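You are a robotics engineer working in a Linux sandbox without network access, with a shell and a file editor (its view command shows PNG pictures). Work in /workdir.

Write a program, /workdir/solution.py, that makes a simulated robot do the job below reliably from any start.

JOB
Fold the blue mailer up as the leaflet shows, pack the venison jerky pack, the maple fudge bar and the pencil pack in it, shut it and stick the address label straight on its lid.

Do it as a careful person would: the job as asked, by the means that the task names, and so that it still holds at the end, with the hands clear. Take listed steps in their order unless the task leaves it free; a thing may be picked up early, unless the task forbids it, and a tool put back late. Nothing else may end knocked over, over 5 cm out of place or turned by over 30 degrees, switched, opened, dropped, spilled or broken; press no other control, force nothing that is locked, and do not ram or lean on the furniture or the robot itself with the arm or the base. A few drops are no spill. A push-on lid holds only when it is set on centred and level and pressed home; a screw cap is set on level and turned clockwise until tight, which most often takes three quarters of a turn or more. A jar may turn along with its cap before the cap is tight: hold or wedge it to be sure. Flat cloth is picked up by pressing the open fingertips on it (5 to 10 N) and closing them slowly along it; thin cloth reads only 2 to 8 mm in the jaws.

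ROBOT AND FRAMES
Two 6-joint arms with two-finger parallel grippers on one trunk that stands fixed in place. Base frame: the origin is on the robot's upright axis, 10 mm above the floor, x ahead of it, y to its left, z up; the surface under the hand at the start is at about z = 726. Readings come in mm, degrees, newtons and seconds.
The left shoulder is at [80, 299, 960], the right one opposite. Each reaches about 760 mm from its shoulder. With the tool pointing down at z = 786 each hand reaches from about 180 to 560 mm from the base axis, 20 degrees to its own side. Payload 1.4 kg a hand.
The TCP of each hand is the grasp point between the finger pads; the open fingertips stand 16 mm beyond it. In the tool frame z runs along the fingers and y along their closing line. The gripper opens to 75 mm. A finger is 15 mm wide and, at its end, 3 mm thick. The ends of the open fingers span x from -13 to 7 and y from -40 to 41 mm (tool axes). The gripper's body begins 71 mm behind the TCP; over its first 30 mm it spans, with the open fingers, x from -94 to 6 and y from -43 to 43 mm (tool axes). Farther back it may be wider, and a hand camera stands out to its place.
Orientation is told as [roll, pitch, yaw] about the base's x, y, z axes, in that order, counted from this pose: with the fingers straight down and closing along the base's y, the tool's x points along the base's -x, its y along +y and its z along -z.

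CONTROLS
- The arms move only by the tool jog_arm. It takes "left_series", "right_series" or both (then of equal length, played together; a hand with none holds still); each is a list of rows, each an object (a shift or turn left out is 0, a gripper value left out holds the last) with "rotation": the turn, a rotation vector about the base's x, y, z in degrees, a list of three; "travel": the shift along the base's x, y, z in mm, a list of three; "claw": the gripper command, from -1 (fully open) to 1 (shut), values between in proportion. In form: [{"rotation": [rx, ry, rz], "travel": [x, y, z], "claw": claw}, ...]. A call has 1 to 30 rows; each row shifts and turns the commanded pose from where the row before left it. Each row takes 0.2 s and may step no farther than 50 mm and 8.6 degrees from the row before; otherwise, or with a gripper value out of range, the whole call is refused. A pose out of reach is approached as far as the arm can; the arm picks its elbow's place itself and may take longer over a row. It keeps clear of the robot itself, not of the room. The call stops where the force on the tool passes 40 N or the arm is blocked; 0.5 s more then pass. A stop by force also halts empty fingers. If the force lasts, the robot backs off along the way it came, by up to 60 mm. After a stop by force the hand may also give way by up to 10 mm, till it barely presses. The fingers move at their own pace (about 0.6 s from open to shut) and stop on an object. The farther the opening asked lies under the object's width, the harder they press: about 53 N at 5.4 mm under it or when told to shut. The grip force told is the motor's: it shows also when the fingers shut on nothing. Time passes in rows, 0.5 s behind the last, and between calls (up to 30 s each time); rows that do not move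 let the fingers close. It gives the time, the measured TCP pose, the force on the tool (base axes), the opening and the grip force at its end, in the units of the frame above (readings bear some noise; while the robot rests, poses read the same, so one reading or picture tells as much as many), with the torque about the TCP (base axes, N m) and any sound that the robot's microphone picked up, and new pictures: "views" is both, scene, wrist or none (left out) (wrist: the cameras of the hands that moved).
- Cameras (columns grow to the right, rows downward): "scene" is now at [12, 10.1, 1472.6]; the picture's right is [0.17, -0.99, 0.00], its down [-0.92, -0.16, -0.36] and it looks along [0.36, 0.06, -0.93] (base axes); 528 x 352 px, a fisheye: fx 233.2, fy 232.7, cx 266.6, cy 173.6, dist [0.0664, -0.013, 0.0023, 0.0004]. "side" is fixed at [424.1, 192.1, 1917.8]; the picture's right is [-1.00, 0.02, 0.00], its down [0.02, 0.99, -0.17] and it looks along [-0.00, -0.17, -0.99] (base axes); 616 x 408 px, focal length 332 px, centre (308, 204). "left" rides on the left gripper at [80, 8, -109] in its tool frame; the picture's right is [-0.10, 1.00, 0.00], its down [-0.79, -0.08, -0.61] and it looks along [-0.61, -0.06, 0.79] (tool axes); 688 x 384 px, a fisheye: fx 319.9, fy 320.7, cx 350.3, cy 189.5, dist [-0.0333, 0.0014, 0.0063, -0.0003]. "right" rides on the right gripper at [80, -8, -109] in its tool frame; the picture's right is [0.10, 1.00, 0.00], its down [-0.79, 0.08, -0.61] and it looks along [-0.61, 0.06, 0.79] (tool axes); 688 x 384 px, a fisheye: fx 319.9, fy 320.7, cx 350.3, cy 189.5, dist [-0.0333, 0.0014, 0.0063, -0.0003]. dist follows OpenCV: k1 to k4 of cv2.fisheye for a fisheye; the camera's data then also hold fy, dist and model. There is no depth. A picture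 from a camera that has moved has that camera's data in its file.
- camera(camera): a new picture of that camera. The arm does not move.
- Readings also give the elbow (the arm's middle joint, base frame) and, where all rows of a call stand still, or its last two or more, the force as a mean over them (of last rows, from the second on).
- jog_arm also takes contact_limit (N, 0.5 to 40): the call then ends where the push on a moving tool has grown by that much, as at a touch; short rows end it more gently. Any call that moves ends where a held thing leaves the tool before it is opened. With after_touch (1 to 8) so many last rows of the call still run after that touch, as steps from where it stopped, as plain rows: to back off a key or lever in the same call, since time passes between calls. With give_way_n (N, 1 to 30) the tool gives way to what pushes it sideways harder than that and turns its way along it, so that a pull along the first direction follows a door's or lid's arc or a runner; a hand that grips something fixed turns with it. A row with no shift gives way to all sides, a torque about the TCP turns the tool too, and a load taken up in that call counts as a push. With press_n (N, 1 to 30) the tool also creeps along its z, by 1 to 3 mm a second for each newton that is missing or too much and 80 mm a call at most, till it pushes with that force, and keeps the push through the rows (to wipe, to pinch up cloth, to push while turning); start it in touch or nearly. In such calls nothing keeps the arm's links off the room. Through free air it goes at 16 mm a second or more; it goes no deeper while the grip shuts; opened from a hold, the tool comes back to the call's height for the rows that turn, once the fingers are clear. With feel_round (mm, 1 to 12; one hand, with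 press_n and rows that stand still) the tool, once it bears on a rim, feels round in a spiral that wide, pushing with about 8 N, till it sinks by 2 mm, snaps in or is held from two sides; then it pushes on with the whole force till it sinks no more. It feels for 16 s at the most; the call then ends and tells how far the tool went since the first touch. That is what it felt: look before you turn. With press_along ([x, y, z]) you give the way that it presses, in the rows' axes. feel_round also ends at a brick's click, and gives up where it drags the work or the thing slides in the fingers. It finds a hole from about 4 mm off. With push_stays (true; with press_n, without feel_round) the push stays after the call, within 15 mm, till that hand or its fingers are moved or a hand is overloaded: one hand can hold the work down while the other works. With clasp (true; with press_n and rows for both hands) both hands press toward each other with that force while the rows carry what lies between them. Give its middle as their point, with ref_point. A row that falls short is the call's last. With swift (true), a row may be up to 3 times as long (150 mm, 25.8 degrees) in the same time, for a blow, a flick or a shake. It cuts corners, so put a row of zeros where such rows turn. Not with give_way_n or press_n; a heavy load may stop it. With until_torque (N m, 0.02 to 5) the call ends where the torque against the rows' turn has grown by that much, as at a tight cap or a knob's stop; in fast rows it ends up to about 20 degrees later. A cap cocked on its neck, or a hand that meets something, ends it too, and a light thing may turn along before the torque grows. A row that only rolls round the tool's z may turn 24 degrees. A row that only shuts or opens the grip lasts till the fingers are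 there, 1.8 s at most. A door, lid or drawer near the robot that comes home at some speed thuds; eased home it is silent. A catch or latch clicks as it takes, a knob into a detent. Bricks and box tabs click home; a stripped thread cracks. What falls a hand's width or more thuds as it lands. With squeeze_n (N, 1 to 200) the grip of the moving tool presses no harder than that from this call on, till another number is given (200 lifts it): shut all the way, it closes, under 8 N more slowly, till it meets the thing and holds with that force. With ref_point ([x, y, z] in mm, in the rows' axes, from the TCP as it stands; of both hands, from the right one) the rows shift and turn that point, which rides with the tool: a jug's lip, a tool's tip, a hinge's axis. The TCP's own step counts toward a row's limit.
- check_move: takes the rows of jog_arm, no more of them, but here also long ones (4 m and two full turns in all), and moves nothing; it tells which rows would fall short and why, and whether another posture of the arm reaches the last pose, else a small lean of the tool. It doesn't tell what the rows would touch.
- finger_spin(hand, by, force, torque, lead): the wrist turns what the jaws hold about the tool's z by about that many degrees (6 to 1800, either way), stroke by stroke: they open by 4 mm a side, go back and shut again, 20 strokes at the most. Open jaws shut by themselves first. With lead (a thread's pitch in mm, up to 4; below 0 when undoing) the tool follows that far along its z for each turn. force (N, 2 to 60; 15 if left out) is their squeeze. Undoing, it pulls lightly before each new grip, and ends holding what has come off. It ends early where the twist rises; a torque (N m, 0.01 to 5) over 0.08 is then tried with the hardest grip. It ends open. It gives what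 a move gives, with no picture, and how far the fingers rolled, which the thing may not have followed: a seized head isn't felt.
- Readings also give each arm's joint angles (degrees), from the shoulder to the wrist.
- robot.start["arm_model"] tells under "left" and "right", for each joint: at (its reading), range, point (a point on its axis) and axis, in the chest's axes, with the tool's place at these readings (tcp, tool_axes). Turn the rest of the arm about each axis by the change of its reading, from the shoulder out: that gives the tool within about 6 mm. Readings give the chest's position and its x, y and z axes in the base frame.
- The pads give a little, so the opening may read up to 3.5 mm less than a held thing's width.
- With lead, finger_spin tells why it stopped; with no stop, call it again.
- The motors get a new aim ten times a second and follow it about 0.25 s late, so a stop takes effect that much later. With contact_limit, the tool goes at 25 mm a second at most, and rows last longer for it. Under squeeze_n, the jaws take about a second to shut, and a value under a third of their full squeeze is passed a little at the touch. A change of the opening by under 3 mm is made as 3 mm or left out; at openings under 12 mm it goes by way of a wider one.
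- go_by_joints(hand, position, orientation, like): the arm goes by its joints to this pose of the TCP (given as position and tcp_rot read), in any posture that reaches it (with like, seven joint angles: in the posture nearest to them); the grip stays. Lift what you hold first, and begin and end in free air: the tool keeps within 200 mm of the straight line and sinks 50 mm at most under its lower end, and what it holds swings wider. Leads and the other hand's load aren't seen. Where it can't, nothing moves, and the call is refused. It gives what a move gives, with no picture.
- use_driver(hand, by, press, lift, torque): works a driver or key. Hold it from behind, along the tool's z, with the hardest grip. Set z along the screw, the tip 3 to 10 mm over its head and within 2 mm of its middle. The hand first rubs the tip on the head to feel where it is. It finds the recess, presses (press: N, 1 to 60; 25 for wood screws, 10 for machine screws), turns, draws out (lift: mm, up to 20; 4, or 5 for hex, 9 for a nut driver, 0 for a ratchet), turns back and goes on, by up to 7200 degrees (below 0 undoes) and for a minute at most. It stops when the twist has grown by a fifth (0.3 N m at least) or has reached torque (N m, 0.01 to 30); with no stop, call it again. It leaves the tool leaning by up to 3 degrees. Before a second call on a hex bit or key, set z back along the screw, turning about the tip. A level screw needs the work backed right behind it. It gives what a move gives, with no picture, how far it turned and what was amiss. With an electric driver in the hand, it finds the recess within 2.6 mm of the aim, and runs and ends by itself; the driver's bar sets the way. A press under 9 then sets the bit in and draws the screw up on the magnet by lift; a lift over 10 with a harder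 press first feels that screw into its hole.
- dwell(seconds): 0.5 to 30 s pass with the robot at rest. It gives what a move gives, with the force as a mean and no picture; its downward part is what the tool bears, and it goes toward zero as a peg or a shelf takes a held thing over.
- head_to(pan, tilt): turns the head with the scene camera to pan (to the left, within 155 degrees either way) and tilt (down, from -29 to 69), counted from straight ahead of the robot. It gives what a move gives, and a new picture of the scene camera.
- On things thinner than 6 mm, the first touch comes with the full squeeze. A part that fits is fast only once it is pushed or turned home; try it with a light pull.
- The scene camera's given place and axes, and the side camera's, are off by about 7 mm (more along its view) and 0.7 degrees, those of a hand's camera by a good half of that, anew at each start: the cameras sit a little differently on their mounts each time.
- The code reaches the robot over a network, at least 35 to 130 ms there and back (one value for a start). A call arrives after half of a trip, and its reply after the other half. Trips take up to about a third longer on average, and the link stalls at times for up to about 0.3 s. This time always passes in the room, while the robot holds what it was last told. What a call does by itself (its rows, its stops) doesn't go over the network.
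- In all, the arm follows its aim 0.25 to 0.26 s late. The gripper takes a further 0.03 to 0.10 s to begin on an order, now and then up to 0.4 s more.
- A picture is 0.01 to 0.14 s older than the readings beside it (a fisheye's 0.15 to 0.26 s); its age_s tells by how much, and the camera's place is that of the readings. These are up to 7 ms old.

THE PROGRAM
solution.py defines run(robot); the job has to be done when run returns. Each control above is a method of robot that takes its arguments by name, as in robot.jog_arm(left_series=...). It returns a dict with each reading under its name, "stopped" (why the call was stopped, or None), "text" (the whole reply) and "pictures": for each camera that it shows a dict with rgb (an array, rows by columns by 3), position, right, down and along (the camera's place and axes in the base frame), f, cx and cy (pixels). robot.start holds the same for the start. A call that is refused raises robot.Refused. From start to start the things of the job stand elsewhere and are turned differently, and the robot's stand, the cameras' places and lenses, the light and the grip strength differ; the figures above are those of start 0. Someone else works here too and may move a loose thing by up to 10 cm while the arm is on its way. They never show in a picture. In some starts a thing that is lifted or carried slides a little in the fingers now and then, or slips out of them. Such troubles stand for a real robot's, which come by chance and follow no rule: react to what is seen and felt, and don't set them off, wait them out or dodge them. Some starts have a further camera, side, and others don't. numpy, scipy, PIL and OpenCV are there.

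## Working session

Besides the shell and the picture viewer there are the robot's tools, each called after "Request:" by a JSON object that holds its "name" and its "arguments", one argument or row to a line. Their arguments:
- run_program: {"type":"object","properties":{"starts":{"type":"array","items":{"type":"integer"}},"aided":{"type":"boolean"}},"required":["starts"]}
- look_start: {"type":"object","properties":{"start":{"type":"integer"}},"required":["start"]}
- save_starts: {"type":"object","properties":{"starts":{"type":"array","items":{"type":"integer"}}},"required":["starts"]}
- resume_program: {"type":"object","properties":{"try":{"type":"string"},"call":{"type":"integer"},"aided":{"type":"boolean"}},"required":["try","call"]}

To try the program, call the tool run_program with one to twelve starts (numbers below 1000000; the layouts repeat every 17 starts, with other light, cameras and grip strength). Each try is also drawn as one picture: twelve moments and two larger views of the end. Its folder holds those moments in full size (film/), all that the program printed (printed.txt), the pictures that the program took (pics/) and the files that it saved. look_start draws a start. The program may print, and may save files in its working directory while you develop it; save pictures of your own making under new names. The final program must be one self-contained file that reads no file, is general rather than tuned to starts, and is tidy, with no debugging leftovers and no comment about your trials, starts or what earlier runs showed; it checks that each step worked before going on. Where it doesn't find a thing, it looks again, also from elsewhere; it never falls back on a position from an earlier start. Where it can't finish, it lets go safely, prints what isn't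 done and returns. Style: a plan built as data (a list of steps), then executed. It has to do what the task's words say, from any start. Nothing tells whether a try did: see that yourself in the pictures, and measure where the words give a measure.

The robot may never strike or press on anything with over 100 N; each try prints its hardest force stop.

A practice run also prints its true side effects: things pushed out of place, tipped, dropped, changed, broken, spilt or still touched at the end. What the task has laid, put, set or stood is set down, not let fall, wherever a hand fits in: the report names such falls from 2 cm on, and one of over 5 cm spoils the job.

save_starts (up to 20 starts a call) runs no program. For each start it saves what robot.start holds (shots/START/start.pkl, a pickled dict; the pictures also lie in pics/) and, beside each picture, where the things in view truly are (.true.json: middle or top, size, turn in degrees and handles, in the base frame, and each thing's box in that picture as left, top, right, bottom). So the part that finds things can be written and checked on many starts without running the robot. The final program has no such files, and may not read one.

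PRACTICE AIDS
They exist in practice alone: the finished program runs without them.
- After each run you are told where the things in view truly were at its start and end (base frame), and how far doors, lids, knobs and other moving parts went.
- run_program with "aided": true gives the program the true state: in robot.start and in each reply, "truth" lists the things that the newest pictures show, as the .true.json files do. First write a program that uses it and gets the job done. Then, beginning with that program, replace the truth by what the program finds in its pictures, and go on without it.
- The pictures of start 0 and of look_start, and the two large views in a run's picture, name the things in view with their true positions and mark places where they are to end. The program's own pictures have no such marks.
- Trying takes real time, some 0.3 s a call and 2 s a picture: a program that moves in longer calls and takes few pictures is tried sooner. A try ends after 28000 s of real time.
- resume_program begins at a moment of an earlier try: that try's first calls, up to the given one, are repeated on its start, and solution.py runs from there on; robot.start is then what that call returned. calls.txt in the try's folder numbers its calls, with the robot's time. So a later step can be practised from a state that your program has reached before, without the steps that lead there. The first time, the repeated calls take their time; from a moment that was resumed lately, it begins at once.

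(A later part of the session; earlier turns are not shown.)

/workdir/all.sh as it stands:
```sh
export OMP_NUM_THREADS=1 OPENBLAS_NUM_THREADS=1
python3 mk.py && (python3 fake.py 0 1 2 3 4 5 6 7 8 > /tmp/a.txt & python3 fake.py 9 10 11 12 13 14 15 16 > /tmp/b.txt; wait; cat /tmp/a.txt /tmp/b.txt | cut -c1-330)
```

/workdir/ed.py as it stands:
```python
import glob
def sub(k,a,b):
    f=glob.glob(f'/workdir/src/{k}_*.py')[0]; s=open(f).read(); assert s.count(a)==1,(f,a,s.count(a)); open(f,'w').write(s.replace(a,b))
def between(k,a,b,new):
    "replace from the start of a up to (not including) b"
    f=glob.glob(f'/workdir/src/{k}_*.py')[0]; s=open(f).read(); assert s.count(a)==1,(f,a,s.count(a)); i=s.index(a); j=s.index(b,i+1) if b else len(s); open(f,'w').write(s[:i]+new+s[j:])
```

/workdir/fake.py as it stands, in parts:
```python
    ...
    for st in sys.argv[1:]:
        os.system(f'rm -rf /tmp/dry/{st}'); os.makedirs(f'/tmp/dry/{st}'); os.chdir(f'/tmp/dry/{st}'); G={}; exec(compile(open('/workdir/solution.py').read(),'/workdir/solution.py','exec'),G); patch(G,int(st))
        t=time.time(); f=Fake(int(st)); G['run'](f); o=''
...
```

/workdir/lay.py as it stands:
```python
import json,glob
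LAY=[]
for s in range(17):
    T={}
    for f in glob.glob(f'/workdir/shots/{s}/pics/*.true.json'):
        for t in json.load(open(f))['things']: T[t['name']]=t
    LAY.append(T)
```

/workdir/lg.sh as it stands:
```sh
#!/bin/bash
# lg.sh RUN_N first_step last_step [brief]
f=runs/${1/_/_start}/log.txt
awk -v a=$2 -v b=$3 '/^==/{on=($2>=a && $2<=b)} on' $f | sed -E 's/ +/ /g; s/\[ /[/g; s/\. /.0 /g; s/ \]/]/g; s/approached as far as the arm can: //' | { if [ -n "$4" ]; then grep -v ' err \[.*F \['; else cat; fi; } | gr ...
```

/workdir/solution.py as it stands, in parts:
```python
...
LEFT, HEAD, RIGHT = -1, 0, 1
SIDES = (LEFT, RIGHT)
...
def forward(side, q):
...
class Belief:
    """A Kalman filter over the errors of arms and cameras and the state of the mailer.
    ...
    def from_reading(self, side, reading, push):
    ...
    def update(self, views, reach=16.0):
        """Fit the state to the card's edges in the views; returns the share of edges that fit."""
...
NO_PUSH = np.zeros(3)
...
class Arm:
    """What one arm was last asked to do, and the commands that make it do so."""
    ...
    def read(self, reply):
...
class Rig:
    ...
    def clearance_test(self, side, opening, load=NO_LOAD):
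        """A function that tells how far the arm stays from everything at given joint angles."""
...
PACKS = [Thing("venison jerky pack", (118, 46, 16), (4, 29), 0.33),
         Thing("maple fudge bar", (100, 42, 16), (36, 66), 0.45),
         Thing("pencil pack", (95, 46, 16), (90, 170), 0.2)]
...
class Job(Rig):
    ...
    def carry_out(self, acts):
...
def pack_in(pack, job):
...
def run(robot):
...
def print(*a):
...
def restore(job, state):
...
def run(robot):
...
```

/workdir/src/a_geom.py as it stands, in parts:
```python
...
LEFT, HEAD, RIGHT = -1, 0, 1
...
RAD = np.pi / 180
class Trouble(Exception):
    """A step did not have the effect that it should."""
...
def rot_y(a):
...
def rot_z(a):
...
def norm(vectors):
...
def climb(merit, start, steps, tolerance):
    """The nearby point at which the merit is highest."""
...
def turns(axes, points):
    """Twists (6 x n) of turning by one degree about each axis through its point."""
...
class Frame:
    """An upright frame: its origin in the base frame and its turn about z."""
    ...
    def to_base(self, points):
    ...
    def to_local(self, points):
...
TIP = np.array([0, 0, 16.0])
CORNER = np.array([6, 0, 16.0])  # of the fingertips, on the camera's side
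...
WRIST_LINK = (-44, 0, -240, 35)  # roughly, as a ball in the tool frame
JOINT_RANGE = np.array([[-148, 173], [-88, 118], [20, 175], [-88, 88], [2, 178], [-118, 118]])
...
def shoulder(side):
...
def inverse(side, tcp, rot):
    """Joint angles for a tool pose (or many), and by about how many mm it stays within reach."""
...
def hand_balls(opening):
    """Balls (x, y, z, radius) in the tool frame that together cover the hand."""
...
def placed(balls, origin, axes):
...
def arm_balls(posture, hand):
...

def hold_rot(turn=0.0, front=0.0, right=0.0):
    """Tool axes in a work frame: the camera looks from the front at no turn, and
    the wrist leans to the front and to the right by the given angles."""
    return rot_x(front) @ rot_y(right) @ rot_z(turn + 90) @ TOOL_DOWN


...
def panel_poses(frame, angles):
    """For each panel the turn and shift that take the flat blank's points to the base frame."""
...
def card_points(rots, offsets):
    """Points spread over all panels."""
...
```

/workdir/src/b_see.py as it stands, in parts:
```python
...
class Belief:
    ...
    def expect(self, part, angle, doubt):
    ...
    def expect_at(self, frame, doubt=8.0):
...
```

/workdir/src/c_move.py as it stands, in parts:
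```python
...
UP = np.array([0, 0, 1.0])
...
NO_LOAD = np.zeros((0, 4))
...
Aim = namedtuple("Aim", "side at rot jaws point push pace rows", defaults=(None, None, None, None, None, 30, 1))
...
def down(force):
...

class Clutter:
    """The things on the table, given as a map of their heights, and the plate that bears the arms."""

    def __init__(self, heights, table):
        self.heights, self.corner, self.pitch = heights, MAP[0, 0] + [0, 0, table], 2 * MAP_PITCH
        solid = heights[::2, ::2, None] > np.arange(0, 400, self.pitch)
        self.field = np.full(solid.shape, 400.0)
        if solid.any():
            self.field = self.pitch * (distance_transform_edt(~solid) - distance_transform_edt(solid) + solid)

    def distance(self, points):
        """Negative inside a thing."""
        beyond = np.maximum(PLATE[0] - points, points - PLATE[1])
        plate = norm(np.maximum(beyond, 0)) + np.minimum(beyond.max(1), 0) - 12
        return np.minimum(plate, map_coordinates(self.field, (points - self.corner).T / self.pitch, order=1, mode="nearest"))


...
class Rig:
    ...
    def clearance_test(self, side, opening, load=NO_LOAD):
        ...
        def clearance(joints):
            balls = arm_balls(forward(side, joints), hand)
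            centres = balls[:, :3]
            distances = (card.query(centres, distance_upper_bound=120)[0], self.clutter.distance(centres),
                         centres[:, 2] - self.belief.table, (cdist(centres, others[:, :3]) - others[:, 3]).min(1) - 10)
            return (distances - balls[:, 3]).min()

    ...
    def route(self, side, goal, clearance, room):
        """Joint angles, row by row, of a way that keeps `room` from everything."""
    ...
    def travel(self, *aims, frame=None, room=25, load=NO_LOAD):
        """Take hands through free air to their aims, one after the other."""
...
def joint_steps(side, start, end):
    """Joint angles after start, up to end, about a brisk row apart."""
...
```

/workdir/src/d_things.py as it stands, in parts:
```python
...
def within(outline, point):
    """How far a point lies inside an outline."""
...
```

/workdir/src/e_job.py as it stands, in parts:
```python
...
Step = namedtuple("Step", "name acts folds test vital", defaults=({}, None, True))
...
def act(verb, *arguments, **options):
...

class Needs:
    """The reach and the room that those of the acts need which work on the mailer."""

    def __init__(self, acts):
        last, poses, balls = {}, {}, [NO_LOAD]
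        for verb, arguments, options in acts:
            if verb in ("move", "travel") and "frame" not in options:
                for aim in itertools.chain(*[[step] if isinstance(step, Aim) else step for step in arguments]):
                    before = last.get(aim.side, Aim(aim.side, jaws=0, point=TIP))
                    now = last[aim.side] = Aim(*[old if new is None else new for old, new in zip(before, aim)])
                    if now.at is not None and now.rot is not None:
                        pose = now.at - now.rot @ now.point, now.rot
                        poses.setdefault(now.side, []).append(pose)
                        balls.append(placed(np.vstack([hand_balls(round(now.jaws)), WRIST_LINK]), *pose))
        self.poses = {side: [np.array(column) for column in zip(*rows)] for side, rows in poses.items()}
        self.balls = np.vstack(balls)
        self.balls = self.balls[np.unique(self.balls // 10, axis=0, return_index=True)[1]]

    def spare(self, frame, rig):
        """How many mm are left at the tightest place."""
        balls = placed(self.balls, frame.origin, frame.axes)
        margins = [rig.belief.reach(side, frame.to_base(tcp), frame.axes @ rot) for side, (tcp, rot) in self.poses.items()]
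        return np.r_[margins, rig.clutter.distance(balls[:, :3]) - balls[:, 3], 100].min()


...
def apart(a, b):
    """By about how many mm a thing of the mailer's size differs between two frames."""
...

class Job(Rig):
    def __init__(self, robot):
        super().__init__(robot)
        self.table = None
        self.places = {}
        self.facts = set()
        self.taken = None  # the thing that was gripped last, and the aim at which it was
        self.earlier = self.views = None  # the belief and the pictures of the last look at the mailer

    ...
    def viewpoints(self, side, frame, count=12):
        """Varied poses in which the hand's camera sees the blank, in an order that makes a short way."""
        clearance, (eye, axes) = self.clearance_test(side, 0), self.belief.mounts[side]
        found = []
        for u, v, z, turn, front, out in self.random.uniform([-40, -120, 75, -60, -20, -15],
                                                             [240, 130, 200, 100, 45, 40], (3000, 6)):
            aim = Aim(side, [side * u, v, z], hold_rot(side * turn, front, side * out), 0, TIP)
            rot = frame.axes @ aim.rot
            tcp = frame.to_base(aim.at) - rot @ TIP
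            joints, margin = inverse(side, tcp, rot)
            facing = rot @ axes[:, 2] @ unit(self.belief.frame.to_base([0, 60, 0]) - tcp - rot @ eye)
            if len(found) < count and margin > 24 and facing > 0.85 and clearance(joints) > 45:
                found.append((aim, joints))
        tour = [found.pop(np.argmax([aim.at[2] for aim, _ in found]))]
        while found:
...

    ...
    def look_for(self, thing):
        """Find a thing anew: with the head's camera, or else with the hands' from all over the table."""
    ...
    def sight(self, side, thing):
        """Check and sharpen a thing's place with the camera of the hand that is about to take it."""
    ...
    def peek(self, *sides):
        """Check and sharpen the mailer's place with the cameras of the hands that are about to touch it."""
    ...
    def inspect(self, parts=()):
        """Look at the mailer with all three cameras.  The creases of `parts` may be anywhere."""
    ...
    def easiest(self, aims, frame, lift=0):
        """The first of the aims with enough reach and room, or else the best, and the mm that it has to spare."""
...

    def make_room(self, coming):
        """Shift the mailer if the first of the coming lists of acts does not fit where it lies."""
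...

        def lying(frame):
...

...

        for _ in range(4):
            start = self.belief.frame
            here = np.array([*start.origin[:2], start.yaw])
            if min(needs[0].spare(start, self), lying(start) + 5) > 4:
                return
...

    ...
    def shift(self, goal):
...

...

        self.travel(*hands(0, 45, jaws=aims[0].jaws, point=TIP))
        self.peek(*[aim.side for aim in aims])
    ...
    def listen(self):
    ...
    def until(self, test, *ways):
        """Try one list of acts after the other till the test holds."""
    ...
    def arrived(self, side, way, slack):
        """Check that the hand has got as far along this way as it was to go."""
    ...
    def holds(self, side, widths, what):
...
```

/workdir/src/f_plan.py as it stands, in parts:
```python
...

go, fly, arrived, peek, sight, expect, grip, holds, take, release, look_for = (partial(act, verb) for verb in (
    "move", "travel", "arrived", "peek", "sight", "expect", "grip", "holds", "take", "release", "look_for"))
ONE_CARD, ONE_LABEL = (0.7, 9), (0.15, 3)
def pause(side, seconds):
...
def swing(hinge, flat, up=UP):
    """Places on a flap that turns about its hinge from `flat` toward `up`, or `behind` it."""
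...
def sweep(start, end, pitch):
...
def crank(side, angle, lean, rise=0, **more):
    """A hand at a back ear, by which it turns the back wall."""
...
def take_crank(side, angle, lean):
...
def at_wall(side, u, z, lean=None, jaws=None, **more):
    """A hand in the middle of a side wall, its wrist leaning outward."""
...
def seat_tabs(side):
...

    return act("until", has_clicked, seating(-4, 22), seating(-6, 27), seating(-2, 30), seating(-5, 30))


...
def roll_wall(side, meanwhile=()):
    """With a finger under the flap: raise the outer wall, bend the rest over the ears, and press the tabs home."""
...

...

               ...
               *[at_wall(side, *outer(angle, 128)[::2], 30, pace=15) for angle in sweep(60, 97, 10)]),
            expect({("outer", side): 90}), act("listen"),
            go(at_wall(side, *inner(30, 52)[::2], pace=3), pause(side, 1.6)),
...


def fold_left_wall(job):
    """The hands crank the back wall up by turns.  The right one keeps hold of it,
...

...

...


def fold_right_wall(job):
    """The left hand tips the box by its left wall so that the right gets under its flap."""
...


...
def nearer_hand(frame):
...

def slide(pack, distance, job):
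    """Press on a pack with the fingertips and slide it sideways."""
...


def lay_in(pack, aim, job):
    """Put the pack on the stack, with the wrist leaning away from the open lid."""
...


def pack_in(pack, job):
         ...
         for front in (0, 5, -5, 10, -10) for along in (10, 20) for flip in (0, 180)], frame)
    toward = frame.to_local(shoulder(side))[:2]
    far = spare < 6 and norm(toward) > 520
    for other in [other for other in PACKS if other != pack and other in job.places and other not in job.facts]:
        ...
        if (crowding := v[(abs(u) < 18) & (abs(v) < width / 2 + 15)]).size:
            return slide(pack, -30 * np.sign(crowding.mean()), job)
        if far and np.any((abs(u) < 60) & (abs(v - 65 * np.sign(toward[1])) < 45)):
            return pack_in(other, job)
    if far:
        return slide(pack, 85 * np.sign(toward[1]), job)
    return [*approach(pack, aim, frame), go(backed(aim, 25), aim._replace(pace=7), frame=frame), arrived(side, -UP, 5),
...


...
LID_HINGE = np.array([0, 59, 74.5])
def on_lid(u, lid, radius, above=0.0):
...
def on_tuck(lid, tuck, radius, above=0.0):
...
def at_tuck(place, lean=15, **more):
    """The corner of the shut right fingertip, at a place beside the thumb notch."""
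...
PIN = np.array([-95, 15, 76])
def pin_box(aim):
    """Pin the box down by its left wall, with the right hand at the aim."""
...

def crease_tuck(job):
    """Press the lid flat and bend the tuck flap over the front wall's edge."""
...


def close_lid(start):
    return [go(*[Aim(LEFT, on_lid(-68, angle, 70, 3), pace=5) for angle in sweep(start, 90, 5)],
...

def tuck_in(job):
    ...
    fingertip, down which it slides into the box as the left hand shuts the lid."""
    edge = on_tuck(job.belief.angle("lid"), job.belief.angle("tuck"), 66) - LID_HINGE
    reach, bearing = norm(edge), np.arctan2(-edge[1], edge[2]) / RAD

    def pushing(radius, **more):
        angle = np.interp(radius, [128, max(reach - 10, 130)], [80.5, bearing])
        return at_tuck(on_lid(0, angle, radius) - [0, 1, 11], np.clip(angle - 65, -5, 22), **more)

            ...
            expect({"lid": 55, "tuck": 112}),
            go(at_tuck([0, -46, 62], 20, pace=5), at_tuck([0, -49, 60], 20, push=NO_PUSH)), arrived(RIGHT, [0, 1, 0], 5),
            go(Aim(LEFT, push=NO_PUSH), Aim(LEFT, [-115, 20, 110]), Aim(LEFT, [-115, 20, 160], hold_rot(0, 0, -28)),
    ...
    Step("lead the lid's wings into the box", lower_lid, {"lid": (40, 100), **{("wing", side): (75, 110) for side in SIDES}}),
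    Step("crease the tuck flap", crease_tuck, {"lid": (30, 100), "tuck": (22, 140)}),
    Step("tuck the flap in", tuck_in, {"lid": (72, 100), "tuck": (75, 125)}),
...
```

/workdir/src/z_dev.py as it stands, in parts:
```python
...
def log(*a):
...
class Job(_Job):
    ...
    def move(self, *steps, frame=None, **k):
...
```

View /workdir/v/a.png

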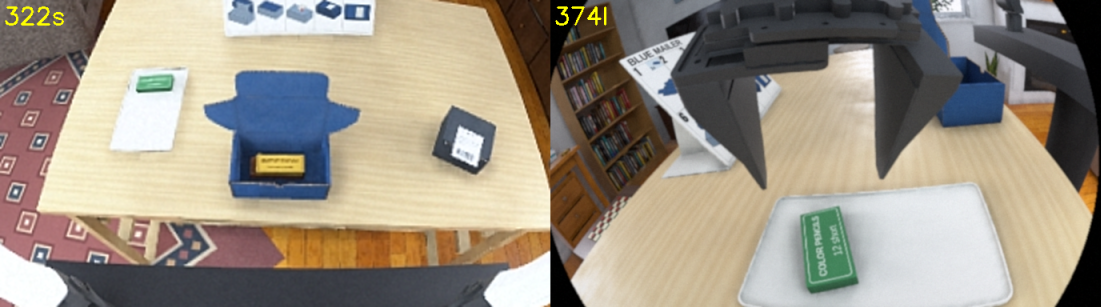

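```bash
cd /workdir && ./lg.sh 075_9 17 18 | grep -E '^ (435|46[5-9]|48[4-6]) ' | grep -v penc | cut -c1-130; for r in 075_10 075_11 072_7 071_5 074_3; do echo $r $(./lg.sh $r 17 18 b | grep -o -E '(tf|\bl)=[0-9]+|==|blue[^t]*t' | tr '\n' ' '); ./lg.sh $r 17 18 | grep ' r \[' | sed -n '1p;3,4p' | cut -c1-100; done
```

```text
 435 blue[427, 25, 746] y-87 t0 tf=45 fw=91 l=87
 465 t936 l [-100.4 15.9 72.2] err [-5.4 0.9 -3.8] F [-1.9 2.6 20.6] g 0.0
 467 t945 r [34.0 -56.7 79.4] err [4.0 -10.2 -1.6] F [3.1 -3.9 0.3] g 0.0
 468 tf=101
 468 t947 r [31.7 -50.1 69.8] err [1.7 -1.1 9.8] F [8.7 -9.5 26.5] g 0.0
 469 t951 l [-59.6 19.4 117.4] err [8.4 22.0 9.5] F [0.3 7.0 6.4] g 0.0
 484 t982 l [-98.6 16.7 72.7] err [-3.6 1.7 -3.3] F [-1.8 2.4 21.1] g 0.0
 485 tf=112 l=50
 486 t990 r [29.7 -50.5 82.5] err [-0.3 -3.9 1.5] F [1.5 -5.3 -0.3] g 0.0
075_10 == tf=51 l=87 tf=27 l=74 == blue[473, -28, 728] y-86 t tf=102 l=57 tf=113 l=60 l=62 blue[471, -30, 728] y-87 t l=69 tf=102 l=91 tf=88
 367 t718 r [28.8 -84.2 47.6] err [-1.2 6.6 2.6] F [2.9 -2.4 8.6] g 0.0
 382 t748 r [33.4 -51.2 75.1] err [3.4 -4.6 -5.9] F [3.2 -5.3 0.2] g 0.0
 383 t750 r [29.7 -42.2 61.6] err [-0.3 6.8 1.6] F [0.4 2.0 5.0] g 0.0
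075_11 == tf=46 l=87 tf=24 l=74 == blue[476, -25, 727] y-84 t tf=94 l=57 tf=102 blue[489, -18, 727] y-84 t tf=104 l=54 blue[489, -12, 727] y-76 t l=66 tf=56 blue[488, -11, 727] y-75 t l=87 tf=43 tf=48 l=69 == tf=112 l=50 tf=114 l=60 blue[487, -14, 727] y-75 t l=67 tf=103 l=91 tf=88
 391 t761 r [28.9 -86.9 50.0] err [-1.1 4.0 5.0] F [1.9 -1.6 8.4] g 0.0
 406 t794 r [36.6 -54.6 77.3] err [6.6 -8.0 -3.7] F [2.7 -6.0 0.7] g 0.0
 407 t795 r [34.2 -49.3 65.6] err [4.2 -0.3 5.6] F [11.6 -15.1 27.6] g 0.0
072_7 == tf=47 l=87 tf=25 l=69 == blue[473, -28, 727] y-88 t tf=101 l=58 tf=113 l=61 blue[472, -29, 727] y-88 t l=68 tf=103 l=92 tf=88
 410 t832 r [30.4 -87.0 49.4] err [0.4 3.8 4.4] F [4.1 -2.6 7.7] g 0.0
 425 t861 r [33.7 -53.5 77.8] err [3.7 -6.9 -3.2] F [2.2 -5.8 -0.1] g 0.0
 426 t863 r [30.4 -44.8 63.0] err [0.4 4.2 3.0] F [1.6 1.6 5.6] g 0.0
071_5 == tf=51 l=87 tf=27 l=74 == blue[457, -18, 742] y-87 t tf=101 l=56 tf=112 l=59 blue[454, -20, 742] y-88 t l=65 tf=103 l=91 tf=88
 451 t905 r [29.1 -85.3 48.5] err [-0.9 5.5 3.4] F [1.9 -2.5 8.4] g 0.0
 466 t937 r [35.8 -51.1 77.3] err [5.8 -4.6 -3.7] F [3.4 -4.7 0.8] g 0.0
 467 t939 r [31.3 -42.3 62.7] err [1.3 6.7 2.7] F [1.1 2.3 6.7] g 0.0
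074_3 == tf=62 l=72 tf=34 blue[464, -28, 737] y-90 t l=61 == tf=110 l=53 tf=114 l=61 l=62 blue[463, -29, 737] y-89 t l=68 tf=103 l=91 tf=88
 380 t748 r [30.0 -95.3 40.4] err [-0.0 -4.5 -4.7] F [0.7 -1.0 2.1] g 0.0
 395 t781 r [31.3 -51.2 78.0] err [1.3 -4.6 -3.0] F [2.4 -6.5 -0.1] g 0.0
 396 t782 r [29.5 -48.1 59.2] err [-0.5 0.9 -0.8] F [2.1 -2.2 1.4] g 0.0
```

```bash
cd /workdir && cat > st.py <<'E'
"""offline job from a saved state"""
import runpy,glob,pickle,numpy as np,os
G={}; exec(compile(open('/workdir/solution.py').read(),'/workdir/solution.py','exec'),G); G['log']=print; G['print']=print; globals().update({k:v for k,v in G.items() if k[:2]!='__'})
def load(run,step,i=0):
    f=sorted(glob.glob(f'/workdir/runs/{run.replace("_","_start")}/state_{step:02d}_*.pkl'))[i]
    J=G['_Job']; job=J.__new__(J); job.belief=Belief(None); job.arms={s:Arm.__new__(Arm) for s in SIDES}; job.views=None
    restore(job,pickle.load(open(f,'rb')))
    def play(rows,**k):
        for row in rows:
            for s,r in row.items(): a=job.arms[s]; a.wanted=r; a.reading=r.reading; a.pose=forward(s,r.reading)[:2]; a.opening=r.jaws; job.trace.append((s,r.reading,a.pose[0]))
    job.play=play; job.trace=[]; job.peek=job.sight=job.holds=lambda *a:None
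    return job
E
cat > tq.py <<'E'
from st import *
job=load('075_9',15,-1); A=pack_in(PACKS[2],job)
for a in A:
    job.trace=[]
    if a.verb=='travel' and 'load' in a.options:
        q=job.belief.from_reading(LEFT,job.arms[LEFT].reading,NO_PUSH); c=job.clearance_test(LEFT,47,a.options['load']); print('start',q,c(q))
        job.carry_out([a]); g=job.belief.from_reading(LEFT,job.arms[LEFT].reading,NO_PUSH); print('goal',g,c(g)); print('straight',np.array([c(x) for x in np.linspace(q,g,12)]))
        for s,r,p in job.trace[::6]: print(r,p,round(c(job.belief.from_reading(LEFT,r,NO_PUSH))))
        break
    job.carry_out([a])
E
python3 tq.py
```

```text
start [ -7.4  60.8  37.2  70.2  71.  -84.5] 43.97353132883211
goal [ 41.4  21.9 100.1  36.1  82.3 -50.3] 27.561705370731858
straight [ 44.   48.6  53.1  57.4  58.4  35.9   7.4 -11.3 -11.2 -12.1   9.5  27.6]
[ -6.5  51.2  47.   61.   71.4 -83.7] [617.2 352.3 918.5] 50
[ -4.1  24.6  55.1  48.6  65.5 -69.8] [ 602.   307.3 1141.1] 78
[  5.9  -0.1  59.4  51.5  62.2 -66.5] [ 471.2  215.7 1299. ] 89
[ 22.  -24.5  63.6  60.8  62.7 -67.9] [ 278.8  168.3 1370.7] 81
[ 23.  -48.9  68.4  70.8  48.2 -71.7] [  95.   198.5 1369.6] 57
[ 41.8 -32.4  79.7  59.1  69.6 -63.3] [ 229.1  120.6 1305.9] 76
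[ 40.8  -6.4  90.5  46.2  75.2 -57.3] [ 357.8   34.6 1131.3] 89
[ 43.4  20.2 101.1  32.9  84.3 -50.3] [385.4  15.5 901. ] 28
```

```bash
cd /workdir && cat > /tmp/e.py <<'E'
from ed import *
between('c','    def route(self','    def travel(self','''    def route(self, side, goal, clearance, room):
        """Joint angles, row by row, of a short way that keeps `room` from everything."""
        limits = JOINT_RANGE.T + [[6], [-6]]
        corners = straight = np.linspace(self.belief.from_reading(side, self.arms[side].wanted.reading, NO_PUSH), goal, 4)
        at_start, at_goal = clearance(corners[0]), clearance(goal)
        best = None
        for attempt in range(400):
            trial = corners.copy()
            if attempt:
                which = (slice(1, 2), slice(2, 3), slice(1, 3))[attempt % 3]
                inward = (straight - corners)[which] * self.random.uniform(0, 0.5, 6) * (attempt % 2)
                jitter = self.random.normal(0, 2 + 16 * self.random.random() ** 2, 6)
                trial[which] = np.clip(trial[which] + inward + jitter, *limits)
            way = np.vstack([joint_steps(side, a, b) for a, b in zip(trial, trial[1:])])
            gone = np.cumsum(norm(np.diff(way, axis=0, prepend=trial[:1]) * [1, 1, 1, 0.5, 0.5, 0.4]))
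            needed = np.minimum(room, np.minimum(at_start + gone, at_goal + gone[-1] - gone) - 4)
            lack = np.maximum(needed - [clearance(joints) for joints in way], 0)
            cost = np.sum(lack + lack ** 2 / 2) + gone[-1]
            if best is None or cost < best[0]:
                best, corners = (cost, way, lack.max()), trial
            if best[2] < 3 + attempt / 40 and not 0 < attempt < 60:
                return best[1]
        raise Trouble("there is no free way for the arm")

''')
E
PYTHONPATH=. python3 /tmp/e.py && python3 mk.py && cat > tq.py <<'E'
from st import *
import time
for seed in range(8):
  job=load('075_9',15,-1); A=pack_in(PACKS[2],job); job.random=np.random.default_rng(seed)
  for a in A:
    job.trace=[]; t=time.time()
    job.carry_out([a])
    if a.verb=='travel' and 'load' in a.options:
        c=job.clearance_test(LEFT,47,a.options['load']); P=np.array([p for s,r,p in job.trace])
        print(len(P),P.min(0),P.max(0),round(min(c(job.belief.from_reading(LEFT,r,NO_PUSH)) for s,r,p in job.trace)),round(time.time()-t,1))
        break
E
python3 tq.py
```

```text
23 [377.4 -47.9 901. ] [ 613.2  327.9 1106.8] 24 0.3
19 [374.4  15.5 850.6] [582.7 358.7 962.7] 22 0.2
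16 [372.5  15.5 882.7] [579.9 338.8 901.1] 12 0.3
23 [331.5  15.5 891.8] [589.7 432.1 966.7] 22 0.3
16 [385.4  15.5 887.8] [592.7 333.4 901.4] 18 0.3
20 [363.7  15.5 885.4] [594.9 331.8 990. ] 17 0.3
24 [359.6 -10.5 901. ] [ 609.3  327.  1145.9] 28 0.3
22 [315.8  15.5 890.4] [578.5 360.1 963.8] 16 0.7
```

```bash
cd /workdir && cat > /tmp/e.py <<'E'
from ed import *
between('f','def fold_left_wall','def fold_right_wall','''def flap_is_raised(job):
    return job.belief.angle(("outer", LEFT)) > 3.5


def fold_left_wall(job):
    """The hands crank the back wall up by turns.  The right one keeps hold of it,
    and lifts the blank so that the left one gets under the side flap."""
    now = job.belief.angle("back")
    taken = 55 if now < 35 else min(now, 86)

    def holding(angle, **more):
        return crank(RIGHT, angle, angle - min(taken, 50), **more)

    def reaching_under(lift, roll):
        lifted = holding(92, pace=12, push=NO_PUSH)
        return [fly(at_wall(LEFT, 275, 30, 40, 0, point=TIP)), peek(LEFT, HEAD),
                go(lifted._replace(at=lifted.at + lift * UP, rot=rot_y(roll) @ lifted.rot)),
                go(at_wall(LEFT, 265, 12, 40, pace=15), at_wall(LEFT, 228, 11, pace=15), at_wall(LEFT, 229, 18),
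                   holding(86, pace=12), Aim(RIGHT, push=down(8))),
                holds(RIGHT, ONE_CARD, "the back ear"), expect({("outer", LEFT): 9, "back": 86}), peek(LEFT, HEAD)]

    raising = take_crank(RIGHT, taken, taken - min(taken, 50))
    if now < 35:
        raising = [*take_crank(LEFT, now, 0), go(*[crank(LEFT, angle, angle - now) for angle in sweep(now, taken, 5)]),
                   expect({"back": taken}), *raising,
                   go(Aim(LEFT, jaws=30, rows=3), crank(LEFT, taken, 35, 55), Aim(LEFT, [-150, -5, 110], hold_rot(0, 25, -20)))]
    return [*raising, go(*map(holding, sweep(taken, 92, 5))), expect({"back": 90}),
            until(flap_is_raised, reaching_under(45, 4), reaching_under(55, 7), reaching_under(65, 10)),
            *roll_wall(LEFT, [go(holding(91, push=down(12)))]),
            go(Aim(RIGHT, jaws=14, push=NO_PUSH, rows=3), holding(91, rise=65))]


''')
sub('f','''go, fly, arrived, peek, sight, expect, grip, holds, take, release, look_for = (partial(act, verb) for verb in (
    "move", "travel", "arrived", "peek", "sight", "expect", "grip", "holds", "take", "release", "look_for"))''','''go, fly, settle, arrived, peek, sight, look_for, expect, listen, until, grip, holds, take, release = (
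    partial(act, verb) for verb in ("move", "travel", "settle", "arrived", "peek", "sight", "look_for", "expect",
                                    "listen", "until", "grip", "holds", "take", "release"))''')
sub('f','act("until", has_clicked','until(has_clicked')
sub('f','act("listen")','listen()')
between('f','def slide(pack','def lay_in','''def slide(pack, start, distance, job):
    """Put the fingertips down on a pack or behind it, and slide it sideways."""
    frame = job.places[pack]
    aim, _ = job.easiest([Aim(nearer_hand(frame), np.array(start), rot_z(flip) @ hold_rot(0, lean), 55, CORNER)
                          for lean in (10, 25, 35, 45) for flip in (0, 180)], frame, 40)
    slid = aim._replace(at=aim.at + [0, distance, 0])
    return [fly(aim._replace(at=aim.at + 40 * UP), frame=frame), sight(aim.side, pack),
            go(aim._replace(pace=8), slid._replace(pace=6), slid._replace(at=slid.at + [0, -distance / 3, 40]), frame=frame),
            look_for(pack)]


''')
sub('f','slide(pack, -30 * np.sign(crowding.mean()), job)','slide(pack, [0, 0, 9], -35 * np.sign(crowding.mean()), job)')
sub('f','''    toward = frame.to_local(shoulder(side))[:2]
    far = spare < 6 and norm(toward) > 520''','''    toward = np.sign(frame.to_local(shoulder(side))[1])
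    far = spare < 6 and norm((frame.origin - shoulder(side))[:2]) > 520''')
sub('f','65 * np.sign(toward[1])','65 * toward')
sub('f','slide(pack, 85 * np.sign(toward[1]), job)','slide(pack, [0, -toward * (width / 2 + 12), 7], 70 * toward, job)')
between('f','def crease_tuck','def close_lid','''UNPIN = go(Aim(LEFT, push=NO_PUSH), Aim(LEFT, PIN + [-25, 0, 50]))


def crease_tuck(job):
    """Press the lid flat and bend the tuck flap over the front wall's edge."""
    lid, tuck, bent = job.belief.angle("lid"), job.belief.angle("tuck"), swing([0, -60, 74], [0, -1, 0], -UP)
    return [*pin_box(at_tuck(on_tuck(lid, tuck, 42, 30))),
            go(*[at_tuck(on_tuck(angle, tuck, 42, 2), pace=12) for angle in sweep(lid, 88, 6)],
               *[at_tuck(bent(angle, 42, 5), 15 + angle / 4, pace=8) for angle in sweep(max(tuck, 10), 50, 10)],
               pause(RIGHT, 4)),
            expect({"lid": 70, "tuck": 27}),
            go(at_tuck(bent(25, 50, 5), 20), at_tuck([0, -150, 70], 20, pace=12)), UNPIN]


def arch_lid(job, u, nearest):
    """Push the flap's edge toward the lid's hinge, so that flap and lid arch up."""
    edge = on_tuck(job.belief.angle("lid"), job.belief.angle("tuck"), 66) - LID_HINGE
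    reach, bearing = norm(edge), np.arctan2(-edge[1], edge[2]) / RAD

    def pushing(radius, **more):
        angle = np.interp(radius, [128, max(reach - 10, 130)], [80.5, bearing])
        return at_tuck(on_lid(u, angle, radius) - [0, 1, 11], np.clip(angle - 65, -5, 22), **more)

    return [*pin_box(pushing(reach + 30)),
            go(pushing(reach + 8), *[pushing(radius, pace=4, push=[0, 3, 0]) for radius in sweep(reach - 3, nearest, 8)],
               pause(RIGHT, 3))]


def curl_tuck(job):
    return [*arch_lid(job, -40, 118), expect({"lid": 68, "tuck": 47}),
            go(pause(RIGHT, 2), at_tuck([-40, -135, 80], push=NO_PUSH, pace=10)), UNPIN]


''')
between('f','''    edge = on_tuck(job.belief.angle("lid"), job.belief.angle("tuck"), 66) - LID_HINGE
    reach, bearing = norm(edge), np.arctan2(-edge[1], edge[2]) / RAD

    def pushing(radius, **more):
        angle = np.interp(radius, [128, max(reach - 10, 130)], [80.5, bearing])
        return at_tuck(on_lid(0,''','''            go(at_tuck([0, -46, 62]''','''    return [*arch_lid(job, 0, 106), expect({"lid": 55, "tuck": 112}), arrived(RIGHT, [0, 1, 0], 7),
''')
sub('f','''"tuck": (22, 140)}),''','''"tuck": (14, 140)}),
    Step("bend the tuck flap farther", curl_tuck, {"lid": (30, 100), "tuck": (33, 140)}, vital=False),''')
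sub('e','''        for _ in range(4):
            start = self.belief.frame''','''        for enough in (4, 2, 0, -2):
            start = self.belief.frame''')
sub('e','lying(start) + 5) > 4:','lying(start) + 5) > enough:')
E
PYTHONPATH=. python3 /tmp/e.py && python3 mk.py && export OMP_NUM_THREADS=1 && (python3 fake.py 4 9 15 & python3 fake.py 8 13 16; wait) | cut -c1-300; python3 - <<'E'
from lay import LAY
for k in (1,2,6,12,13):
    L=LAY[k]; print(k,*['%s %s %d'%(n[:5],[int(x) for x in L[n]['centre']],L[n]['yaw']) for n in ('blue mailer','maple fudge bar','address label')])
E
```

```text
4 calls 330 pics 127 sim 900 cpu 12  1:(369,10,-91) 13:(0,0,PULL) 16:(458,-14,-90)
9 calls 329 pics 127 sim 896 cpu 12  1:(382,-34,-93) 15:(0,0,PULL) 16:(454,-23,-91)
15 calls 329 pics 127 sim 892 cpu 12  1:(382,-29,-92) 15:(0,0,PULL) 16:(458,-22,-90)
8 calls 338 pics 136 sim 904 cpu 16  3:(400,-101,-104) 7:(346,-80,-91) 9:(368,-84,-85) 16:(458,-23,-90)
13 calls 339 pics 136 sim 918 cpu 18  2:(393,-117,-99) 7:(318,-96,-114) 9:(362,-116,-85) [9! 2 24] 16:(465,-20,-90)
16 calls 338 pics 136 sim 926 cpu 16  1:(355,-65,-55) 3:(343,-27,-90) 9:(359,-21,-90) <11 15> <11 17> 16:(463,-22,-90)
1 blue  [377, -14, 732] -138 maple [410, 317, 743] -144 addre [345, -442, 806] -89
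2 blue  [453, -109, 731] -42 maple [527, 243, 742] 97 addre [404, -452, 805] -102
6 blue  [240, -170, 736] -107 maple [460, 291, 746] -41 addre [293, -535, 809] -71
12 blue  [262, -180, 727] -84 maple [437, 275, 738] -16 addre [295, -488, 801] -96
13 blue  [439, -124, 736] -108 maple [515, 267, 747] 100 addre [438, -474, 810] -105
```

```bash
cd /workdir && python3 - <<'E'
import cv2,glob,numpy as np
im=[cv2.imread(glob.glob(f'runs/055_start{k}/pics/*scene.png')[0]) for k in (2,6,12)]
print([sorted(glob.glob(f'runs/055_start{k}/pics/*scene.png')) for k in (2,6,12)])
im=[cv2.imread(sorted(glob.glob(f'runs/055_start{k}/pics/*scene.png'))[-1])[:300,40:510] for k in (2,6,12)]
cv2.imwrite('v/a.png',np.hstack(im))
E
export OMP_NUM_THREADS=1; (python3 fake.py 12 & python3 fake.py 2 6; wait) | cut -c1-300
```

```text
[['runs/055_start2/pics/000_scene.png', 'runs/055_start2/pics/004_scene.png', 'runs/055_start2/pics/005_scene.png'], ['runs/055_start6/pics/000_scene.png', 'runs/055_start6/pics/004_scene.png', 'runs/055_start6/pics/005_scene.png'], ['runs/055_start12/pics/000_scene.png', 'runs/055_start12/pics/004_scene.png', 'runs/055_start12/pics/005_scene.png']]
12 calls 179 pics 109 sim 475 cpu 31  1:(390,-137,-140) 2:(327,-173,-69) 2:(307,-149,-61) <2 15> 2:(316,-141,-61) [2! 2 14] 3:(322,-166,-85) 4:(323,-149,-101) [4! 1 15] 7:(309,-111,-136) [9! -74 26] [9! -74 26] 9:(327,-170,-90) [9! -20 10] [9! -20 10] [9! -20 10] [9! -20 10]
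2 calls 349 pics 143 sim 951 cpu 21  1:(400,-124,-96) 7:(362,-91,-132) 8:(392,-150,-55) <8 -8> <8 -9> <8 -17> <8 -8> <8 -2> 9:(414,-108,-72) [9! 1 15] 16:(469,-18,-90)
6 calls 372 pics 161 sim 997 cpu 24  1:(356,-120,-56) <1 -9> <1 -9> <1 -18> <1 -18> <1 -10> 2:(342,-103,-63) 3:(335,-102,-87) 4:(336,-127,-102) 7:(302,-108,-120) 9:(350,-105,-90) [9! 3 11] 11:(426,-77,-99) 16:(465,-30,-90)
```

View /workdir/v/a.png

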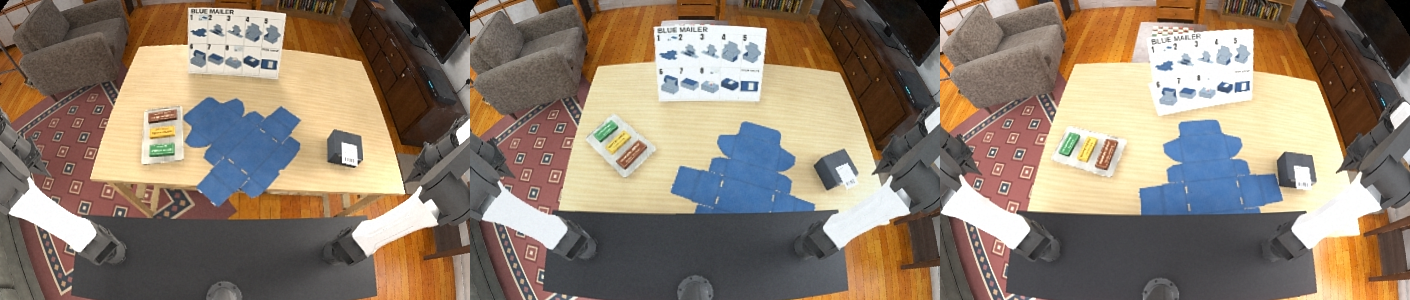

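```bash
cd /workdir && cat > /tmp/e.py <<'E'
from ed import *
sub('f','arrived(RIGHT, [0, 1, 0], 7)','arrived(RIGHT, [0, 1, 0], 9)')
between('e','class Needs:','''        self.poses = {side''','''def aims_of(acts):
    """The aims of those acts that work on the mailer."""
    for verb, arguments, options in acts:
        if verb == "until":
            yield from aims_of(arguments[1])
        elif verb in ("move", "travel") and "frame" not in options:
            for step in arguments:
                yield from [step] if isinstance(step, Aim) else step


class Needs:
    """The reach and the room that acts need round the mailer."""

    def __init__(self, acts):
        last, poses, balls = {}, {}, [NO_LOAD]
        for aim in aims_of(acts):
            before = last.get(aim.side, Aim(aim.side, jaws=0, point=TIP))
            now = last[aim.side] = Aim(*[old if new is None else new for old, new in zip(before, aim)])
            if now.at is not None and now.rot is not None:
                pose = now.at - now.rot @ now.point, now.rot
                poses.setdefault(now.side, []).append(pose)
                balls.append(placed(np.vstack([hand_balls(round(now.jaws)), WRIST_LINK]), *pose))
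''')
sub('e','''class Job(Rig):''','''def carried(aims, start, goal, share, rise=0, **more):
    """Where hands that hold the mailer at the aims are at this share of its way, in the start's frame."""
    frame = between(start, goal, share)
    return [Aim(aim.side, start.to_local(frame.to_base(aim.at + rise * UP)), rot_z(frame.yaw - start.yaw) @ aim.rot, **more)
            for aim in aims]


class Job(Rig):''')
between('e','    def make_room','''        self.travel(*hands(0, 45''','''    def better_place(self, needs, enough):
        """A better place for the mailer, if the first of the coming needs is not met where it lies."""
        start = self.belief.frame
        card = start.to_local(card_points(*self.belief.poses()))

        def lying(frame):
            return min(self.clutter.distance(frame.to_base(card)).min(), within(self.table, frame.origin) - 50)

        def merit(pose, ahead=len(needs)):
            frame = Frame([*pose[:2], start.origin[2]], pose[2])
            spare = [min(lying(between(start, frame, share)) + 8 for share in (0.3, 0.5, 0.7)), lying(frame)]
            spare += [some.spare(frame, self) for some in needs[:ahead]]
            weights = np.r_[1, 1, 1, 0.12 * 0.8 ** np.arange(ahead - 1)]
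            return weights @ sum(np.clip(spare, -40, limit) for limit in (0, 8, 16, 26)) - 0.05 * apart(start, frame)

        if min(needs[0].spare(start, self), lying(start) + 5) > enough:
            return None
        here = np.array([*start.origin[:2], start.yaw])
        guesses = sorted(self.random.uniform([280, -220, -130], [500, 120, -50], (700, 3)), key=partial(merit, ahead=1))
        guesses = [here, *sorted(guesses[-40:], key=merit)[-3:]]
        x, y, yaw = best = max((climb(merit, guess, [20, 20, 8], 2) for guess in guesses), key=merit)
        return Frame([x, y, start.origin[2]], yaw) if merit(best) > merit(here) + 8 else None

    def make_room(self, coming):
        """Shift the mailer till the first of the coming lists of acts fits."""
        needs = [Needs(acts) for acts in coming]
        for enough in (4, 2, 0, -2):
            goal = self.better_place(needs, enough)
            if not goal:
                return
            self.shift(goal)
            self.inspect()

    def haul(self, aims, acts):
        """Take the mailer, which is held at the aims, to where the acts fit, and carry them out."""
        start, goal = self.belief.frame, self.better_place([Needs(acts)], 12)
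        if goal:
            self.belief.expect_at(goal)
            self.move(*[carried(aims, start, goal, share, pace=6) for share in np.linspace(0.25, 1, 4)], frame=start)
        self.carry_out(acts)

    def handles(self, sides, spots, jaws, goal):
        """The aims at the spots from which the hands can best take the mailer to the goal."""
        frames = [between(self.belief.frame, goal, share) for share in (0, 0.6, 1.25)]
        card = frames[0].to_local(card_points(*self.belief.poses()))
        standing = cKDTree(np.vstack([card[card[:, 2] > spots[0][2] + 20], [0, 0, -500]]))

        def rated(aim):
            needs = Needs([act("move", aim, aim._replace(at=aim.at + 45 * UP))])
            beside = (standing.query(needs.balls[:, :3])[0] - needs.balls[:, 3]).min()
            arms = [arm_balls(forward(aim.side, joints_for(aim, frame)[0]), hand_balls(jaws)) for frame in frames]
            return aim, min(25, beside + 10, *[needs.spare(frame, self) for frame in frames]), arms

        def merit(choice):
            _, spares, arms = zip(*choice)
            spares += (min(25, *map(gap, *arms)),) * (len(arms) > 1)
            return min(spares) + 0.1 * sum(spares)

        options = [[rated(Aim(side, np.multiply(spot, [side, 1, 1]), hold_rot(side * turn, front, side * out), jaws, TIP))
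                    for spot in spots for front in (0, 15, 30, -15)
                    for turn, out in ([(0, 0)] if jaws else itertools.product((0, 40, 80), (5, 20)))] for side in sides]
        return [aim for aim, _, _ in max(itertools.product(*options), key=merit)]

    def shift(self, goal):
        """Take the mailer by its side walls to the goal, or else slide it with fingertips pressed on it."""
        belief, start = self.belief, self.belief.frame
        shut = belief.angle("lid") > 30
        walls = [side for side in SIDES if belief.angle(("outer", side)) > 80 and not shut]
        flat = [(150, 0, 3), (115, 25, 3), (215, 0, 3), *([(70, 165, 3)] if belief.angle("back") < 10 else [])]
        aims = (self.handles(walls, [(95, -5, 52), (95, -35, 52)], 34, goal) if walls else
                self.handles(SIDES, [(72, 25, 77)] if shut else flat, 0, goal))
        hands = partial(carried, aims, start, goal)
''')
sub('a','''def hold_rot(''','''def gap(balls, others):
    return (cdist(balls[:, :3], others[:, :3]) - others[:, 3] - balls[:, 3:]).min()


def hold_rot(''')
sub('c','''class Clutter:''','''def joints_for(aim, frame):
    rot = frame.axes @ aim.rot
    return inverse(aim.side, frame.to_base(aim.at) - rot @ aim.point, rot)


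class Clutter:''')
sub('c','''                         centres[:, 2] - self.belief.table, (cdist(centres, others[:, :3]) - others[:, 3]).min(1) - 10)
            return (distances - balls[:, 3]).min()''','''                         centres[:, 2] - self.belief.table)
            return min((distances - balls[:, 3]).min(), gap(balls, others) - 10)''')
sub('e','''            rot = frame.axes @ aim.rot
            joints, margin = inverse(aim.side, frame.to_base(place) - rot @ aim.point, rot)
''','''            joints, margin = joints_for(aim._replace(at=place), frame)
''')
between('f','''    raising = take_crank(RIGHT, taken''','def fold_right_wall','''    taking = take_crank(RIGHT, taken, taken - min(taken, 50))
    folding = [go(*map(holding, sweep(taken, 92, 5))), expect({"back": 90}),
               until(flap_is_raised, reaching_under(45, 4), reaching_under(55, 7), reaching_under(65, 10)),
               *roll_wall(LEFT, [go(holding(91, push=down(12)))]),
               go(Aim(RIGHT, jaws=14, push=NO_PUSH, rows=3), holding(91, rise=65))]
    if now >= 35:
        return taking + folding
    leaving = go(Aim(LEFT, jaws=30, rows=3), crank(LEFT, taken, 35, 55), Aim(LEFT, [-150, -5, 110], hold_rot(0, 25, -20)))
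    return [*take_crank(LEFT, now, 0), go(*[crank(LEFT, angle, angle - now) for angle in sweep(now, taken, 5)]),
            expect({"back": taken}), *taking, haul([crank(LEFT, taken, taken - now), holding(taken)], [leaving, *folding])]


''')
sub('f','go, fly, settle, arrived','go, fly, haul, arrived'); sub('f','"travel", "settle"','"travel", "haul"')
sub('z','''    def make_room(self''','''    def haul(self, aims, acts):
        bp = self.better_place
        def f(n, e):
            g = bp(n, e); F = g or self.belief.frame
            if g: log('   drag to', g.origin, '%.0fH' % g.yaw)
            log('   spare %.0f' % n[0].spare(F, self), 'lying %.0f' % self.clutter.distance(card_points(*panel_poses(F, self.belief.mean[88:]))).min()); del self.better_place; return g
        self.better_place = f; super().haul(aims, acts)
    def make_room(self''')
E
PYTHONPATH=. python3 /tmp/e.py && time (bash all.sh | grep -v "Not done" | uniq | sed -E 's/ calls.*cpu//')
```

```text
0 14  1:(380,-11,-91) 16:(472,-17,-90)
CRASHED, see log.txt
9 20  1:(383,-37,-93) 9:(413,-13,-77) 9:(421,-39,-81H) 15:(0,0,PULL) 16:(454,-24,-91)
CRASHED, see log.txtTraceback (most recent call last):
  File "/workdir/fake.py", line 59, in <module>
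    if 'spare' in l and min(float(l.split()[1]),float(l.split()[3])+5)<4: o+=' [%s! %s %s]'%(k,l.split()[1],l.split()[3])
                            ~~~~~^^^^^^^^^^^^^^
ValueError: could not convert string to float: "log('"
Traceback (most recent call last):
  File "/workdir/fake.py", line 59, in <module>
    if 'spare' in l and min(float(l.split()[1]),float(l.split()[3])+5)<4: o+=' [%s! %s %s]'%(k,l.split()[1],l.split()[3])
                            ~~~~~^^^^^^^^^^^^^^
ValueError: could not convert string to float: "log('"

real	0m33.745s
user	1m3.639s
sys	0m0.341s
```

```bash
cd /workdir && tail -8 /tmp/dry/1/log.txt | cut -c1-200; grep -n "def card_points" -A3 solution.py | head -3
```

```text
  File "/workdir/solution.py", line 1332, in handles
    return [aim for aim, _, _ in max(itertools.product(*options), key=merit)]
                                 ~~~^^^^^^^^^^^^^^^^^^^^^^^^^^^^^^^^^^^^^^^^
  File "/workdir/solution.py", line 1326, in merit
    spares += (min(25, *map(gap, *arms)),) * (len(arms) > 1)
               ~~~^^^^^^^^^^^^^^^^^^^^^^
TypeError: gap() missing 1 required positional argument: 'others'

288:def card_points(rots, offsets):
289-    """Points spread over all panels."""
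290-    points = []
```

```bash
cd /workdir && cat > /tmp/e.py <<'E'
from ed import *
sub('e','''            spares += (min(25, *map(gap, *arms)),) * (len(arms) > 1)
''','''            spares = [*spares, *[min(25, *map(gap, *pair)) for pair in itertools.combinations(arms, 2)]]
''')
E
PYTHONPATH=. python3 /tmp/e.py && time (bash all.sh | grep -v "Not done" | uniq | sed -E 's/ calls.*cpu//')
```

```text
0 14  1:(380,-11,-91) 16:(472,-17,-90)
1 28  1:(378,-113,-112) 2:(378,-112,-90) 4:(349,-102,-103) 7:(342,-70,-81) 9:(372,-113,-90H) 11:(427,-56,-101) 16:(468,-23,-90)
2 24  1:(418,-126,-96) 4:(360,-119,-104) 7:(356,-71,-83) 9:(399,-175,-120H) 11:(428,-49,-101) 16:(469,-22,-90)
3 18  3:(380,26,-86) 9:(387,16,-100H) 11:(425,9,-100) 16:(464,-28,-90)
4 17  1:(370,9,-91) 11:(425,62,-93) 13:(0,0,PULL) 16:(458,-16,-90)
5 15  1:(358,-12,-90) 9:(373,-1,-90H) 16:(459,-23,-90)
6 28  1:(356,-119,-56) 2:(342,-102,-63) 3:(333,-97,-86) 4:(330,-123,-101) 7:(328,-74,-80) 9:(373,-139,-90H) 16:(465,-33,-91)
7 20  2:(396,-64,-101) 7:(356,-64,-90) 9:(400,-86,-116H) 11:(423,-38,-100) 16:(472,-18,-90)
8 20  3:(400,-101,-104) 7:(347,-80,-90) 9:(396,-104,-110H) 11:(426,-60,-98) 16:(458,-25,-90)
9 21  1:(383,-37,-93) 9:(413,-13,-77) 9:(421,-39,-81H) 15:(0,0,PULL) 16:(454,-24,-91)
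10 19  1:(386,-35,-92) 9:(394,-44,-107H) 11:(430,-33,-101) 16:(471,-15,-90)
11 14  2:(378,-3,-89) 16:(472,-17,-90)
12 29  1:(389,-119,-139) 2:(337,-178,-74) [2! 3 8] 3:(316,-148,-85) 4:(310,-109,-98) [4! -3 14] [4! -3 14] [4! -3 14] [4! -3 14] [4! -3 14] [4! -3 14]
13 25  2:(393,-117,-99) 7:(317,-92,-104) 9:(388,-117,-68) 9:(398,-141,-112H) 11:(418,-103,-99) 16:(465,-29,-90)
14 17  3:(361,-70,-94) 9:(373,-101,-90H) 11:(426,-51,-100) 16:(466,-24,-90)
15 13  1:(382,-29,-92) 15:(0,0,PULL) 16:(458,-24,-90)
16 18  1:(354,-65,-55) 3:(342,-27,-90) 9:(373,-50,-90H) 11:(456,-10,-90)
real	3m3.764s
user	5m36.896s
sys	0m0.927s
```

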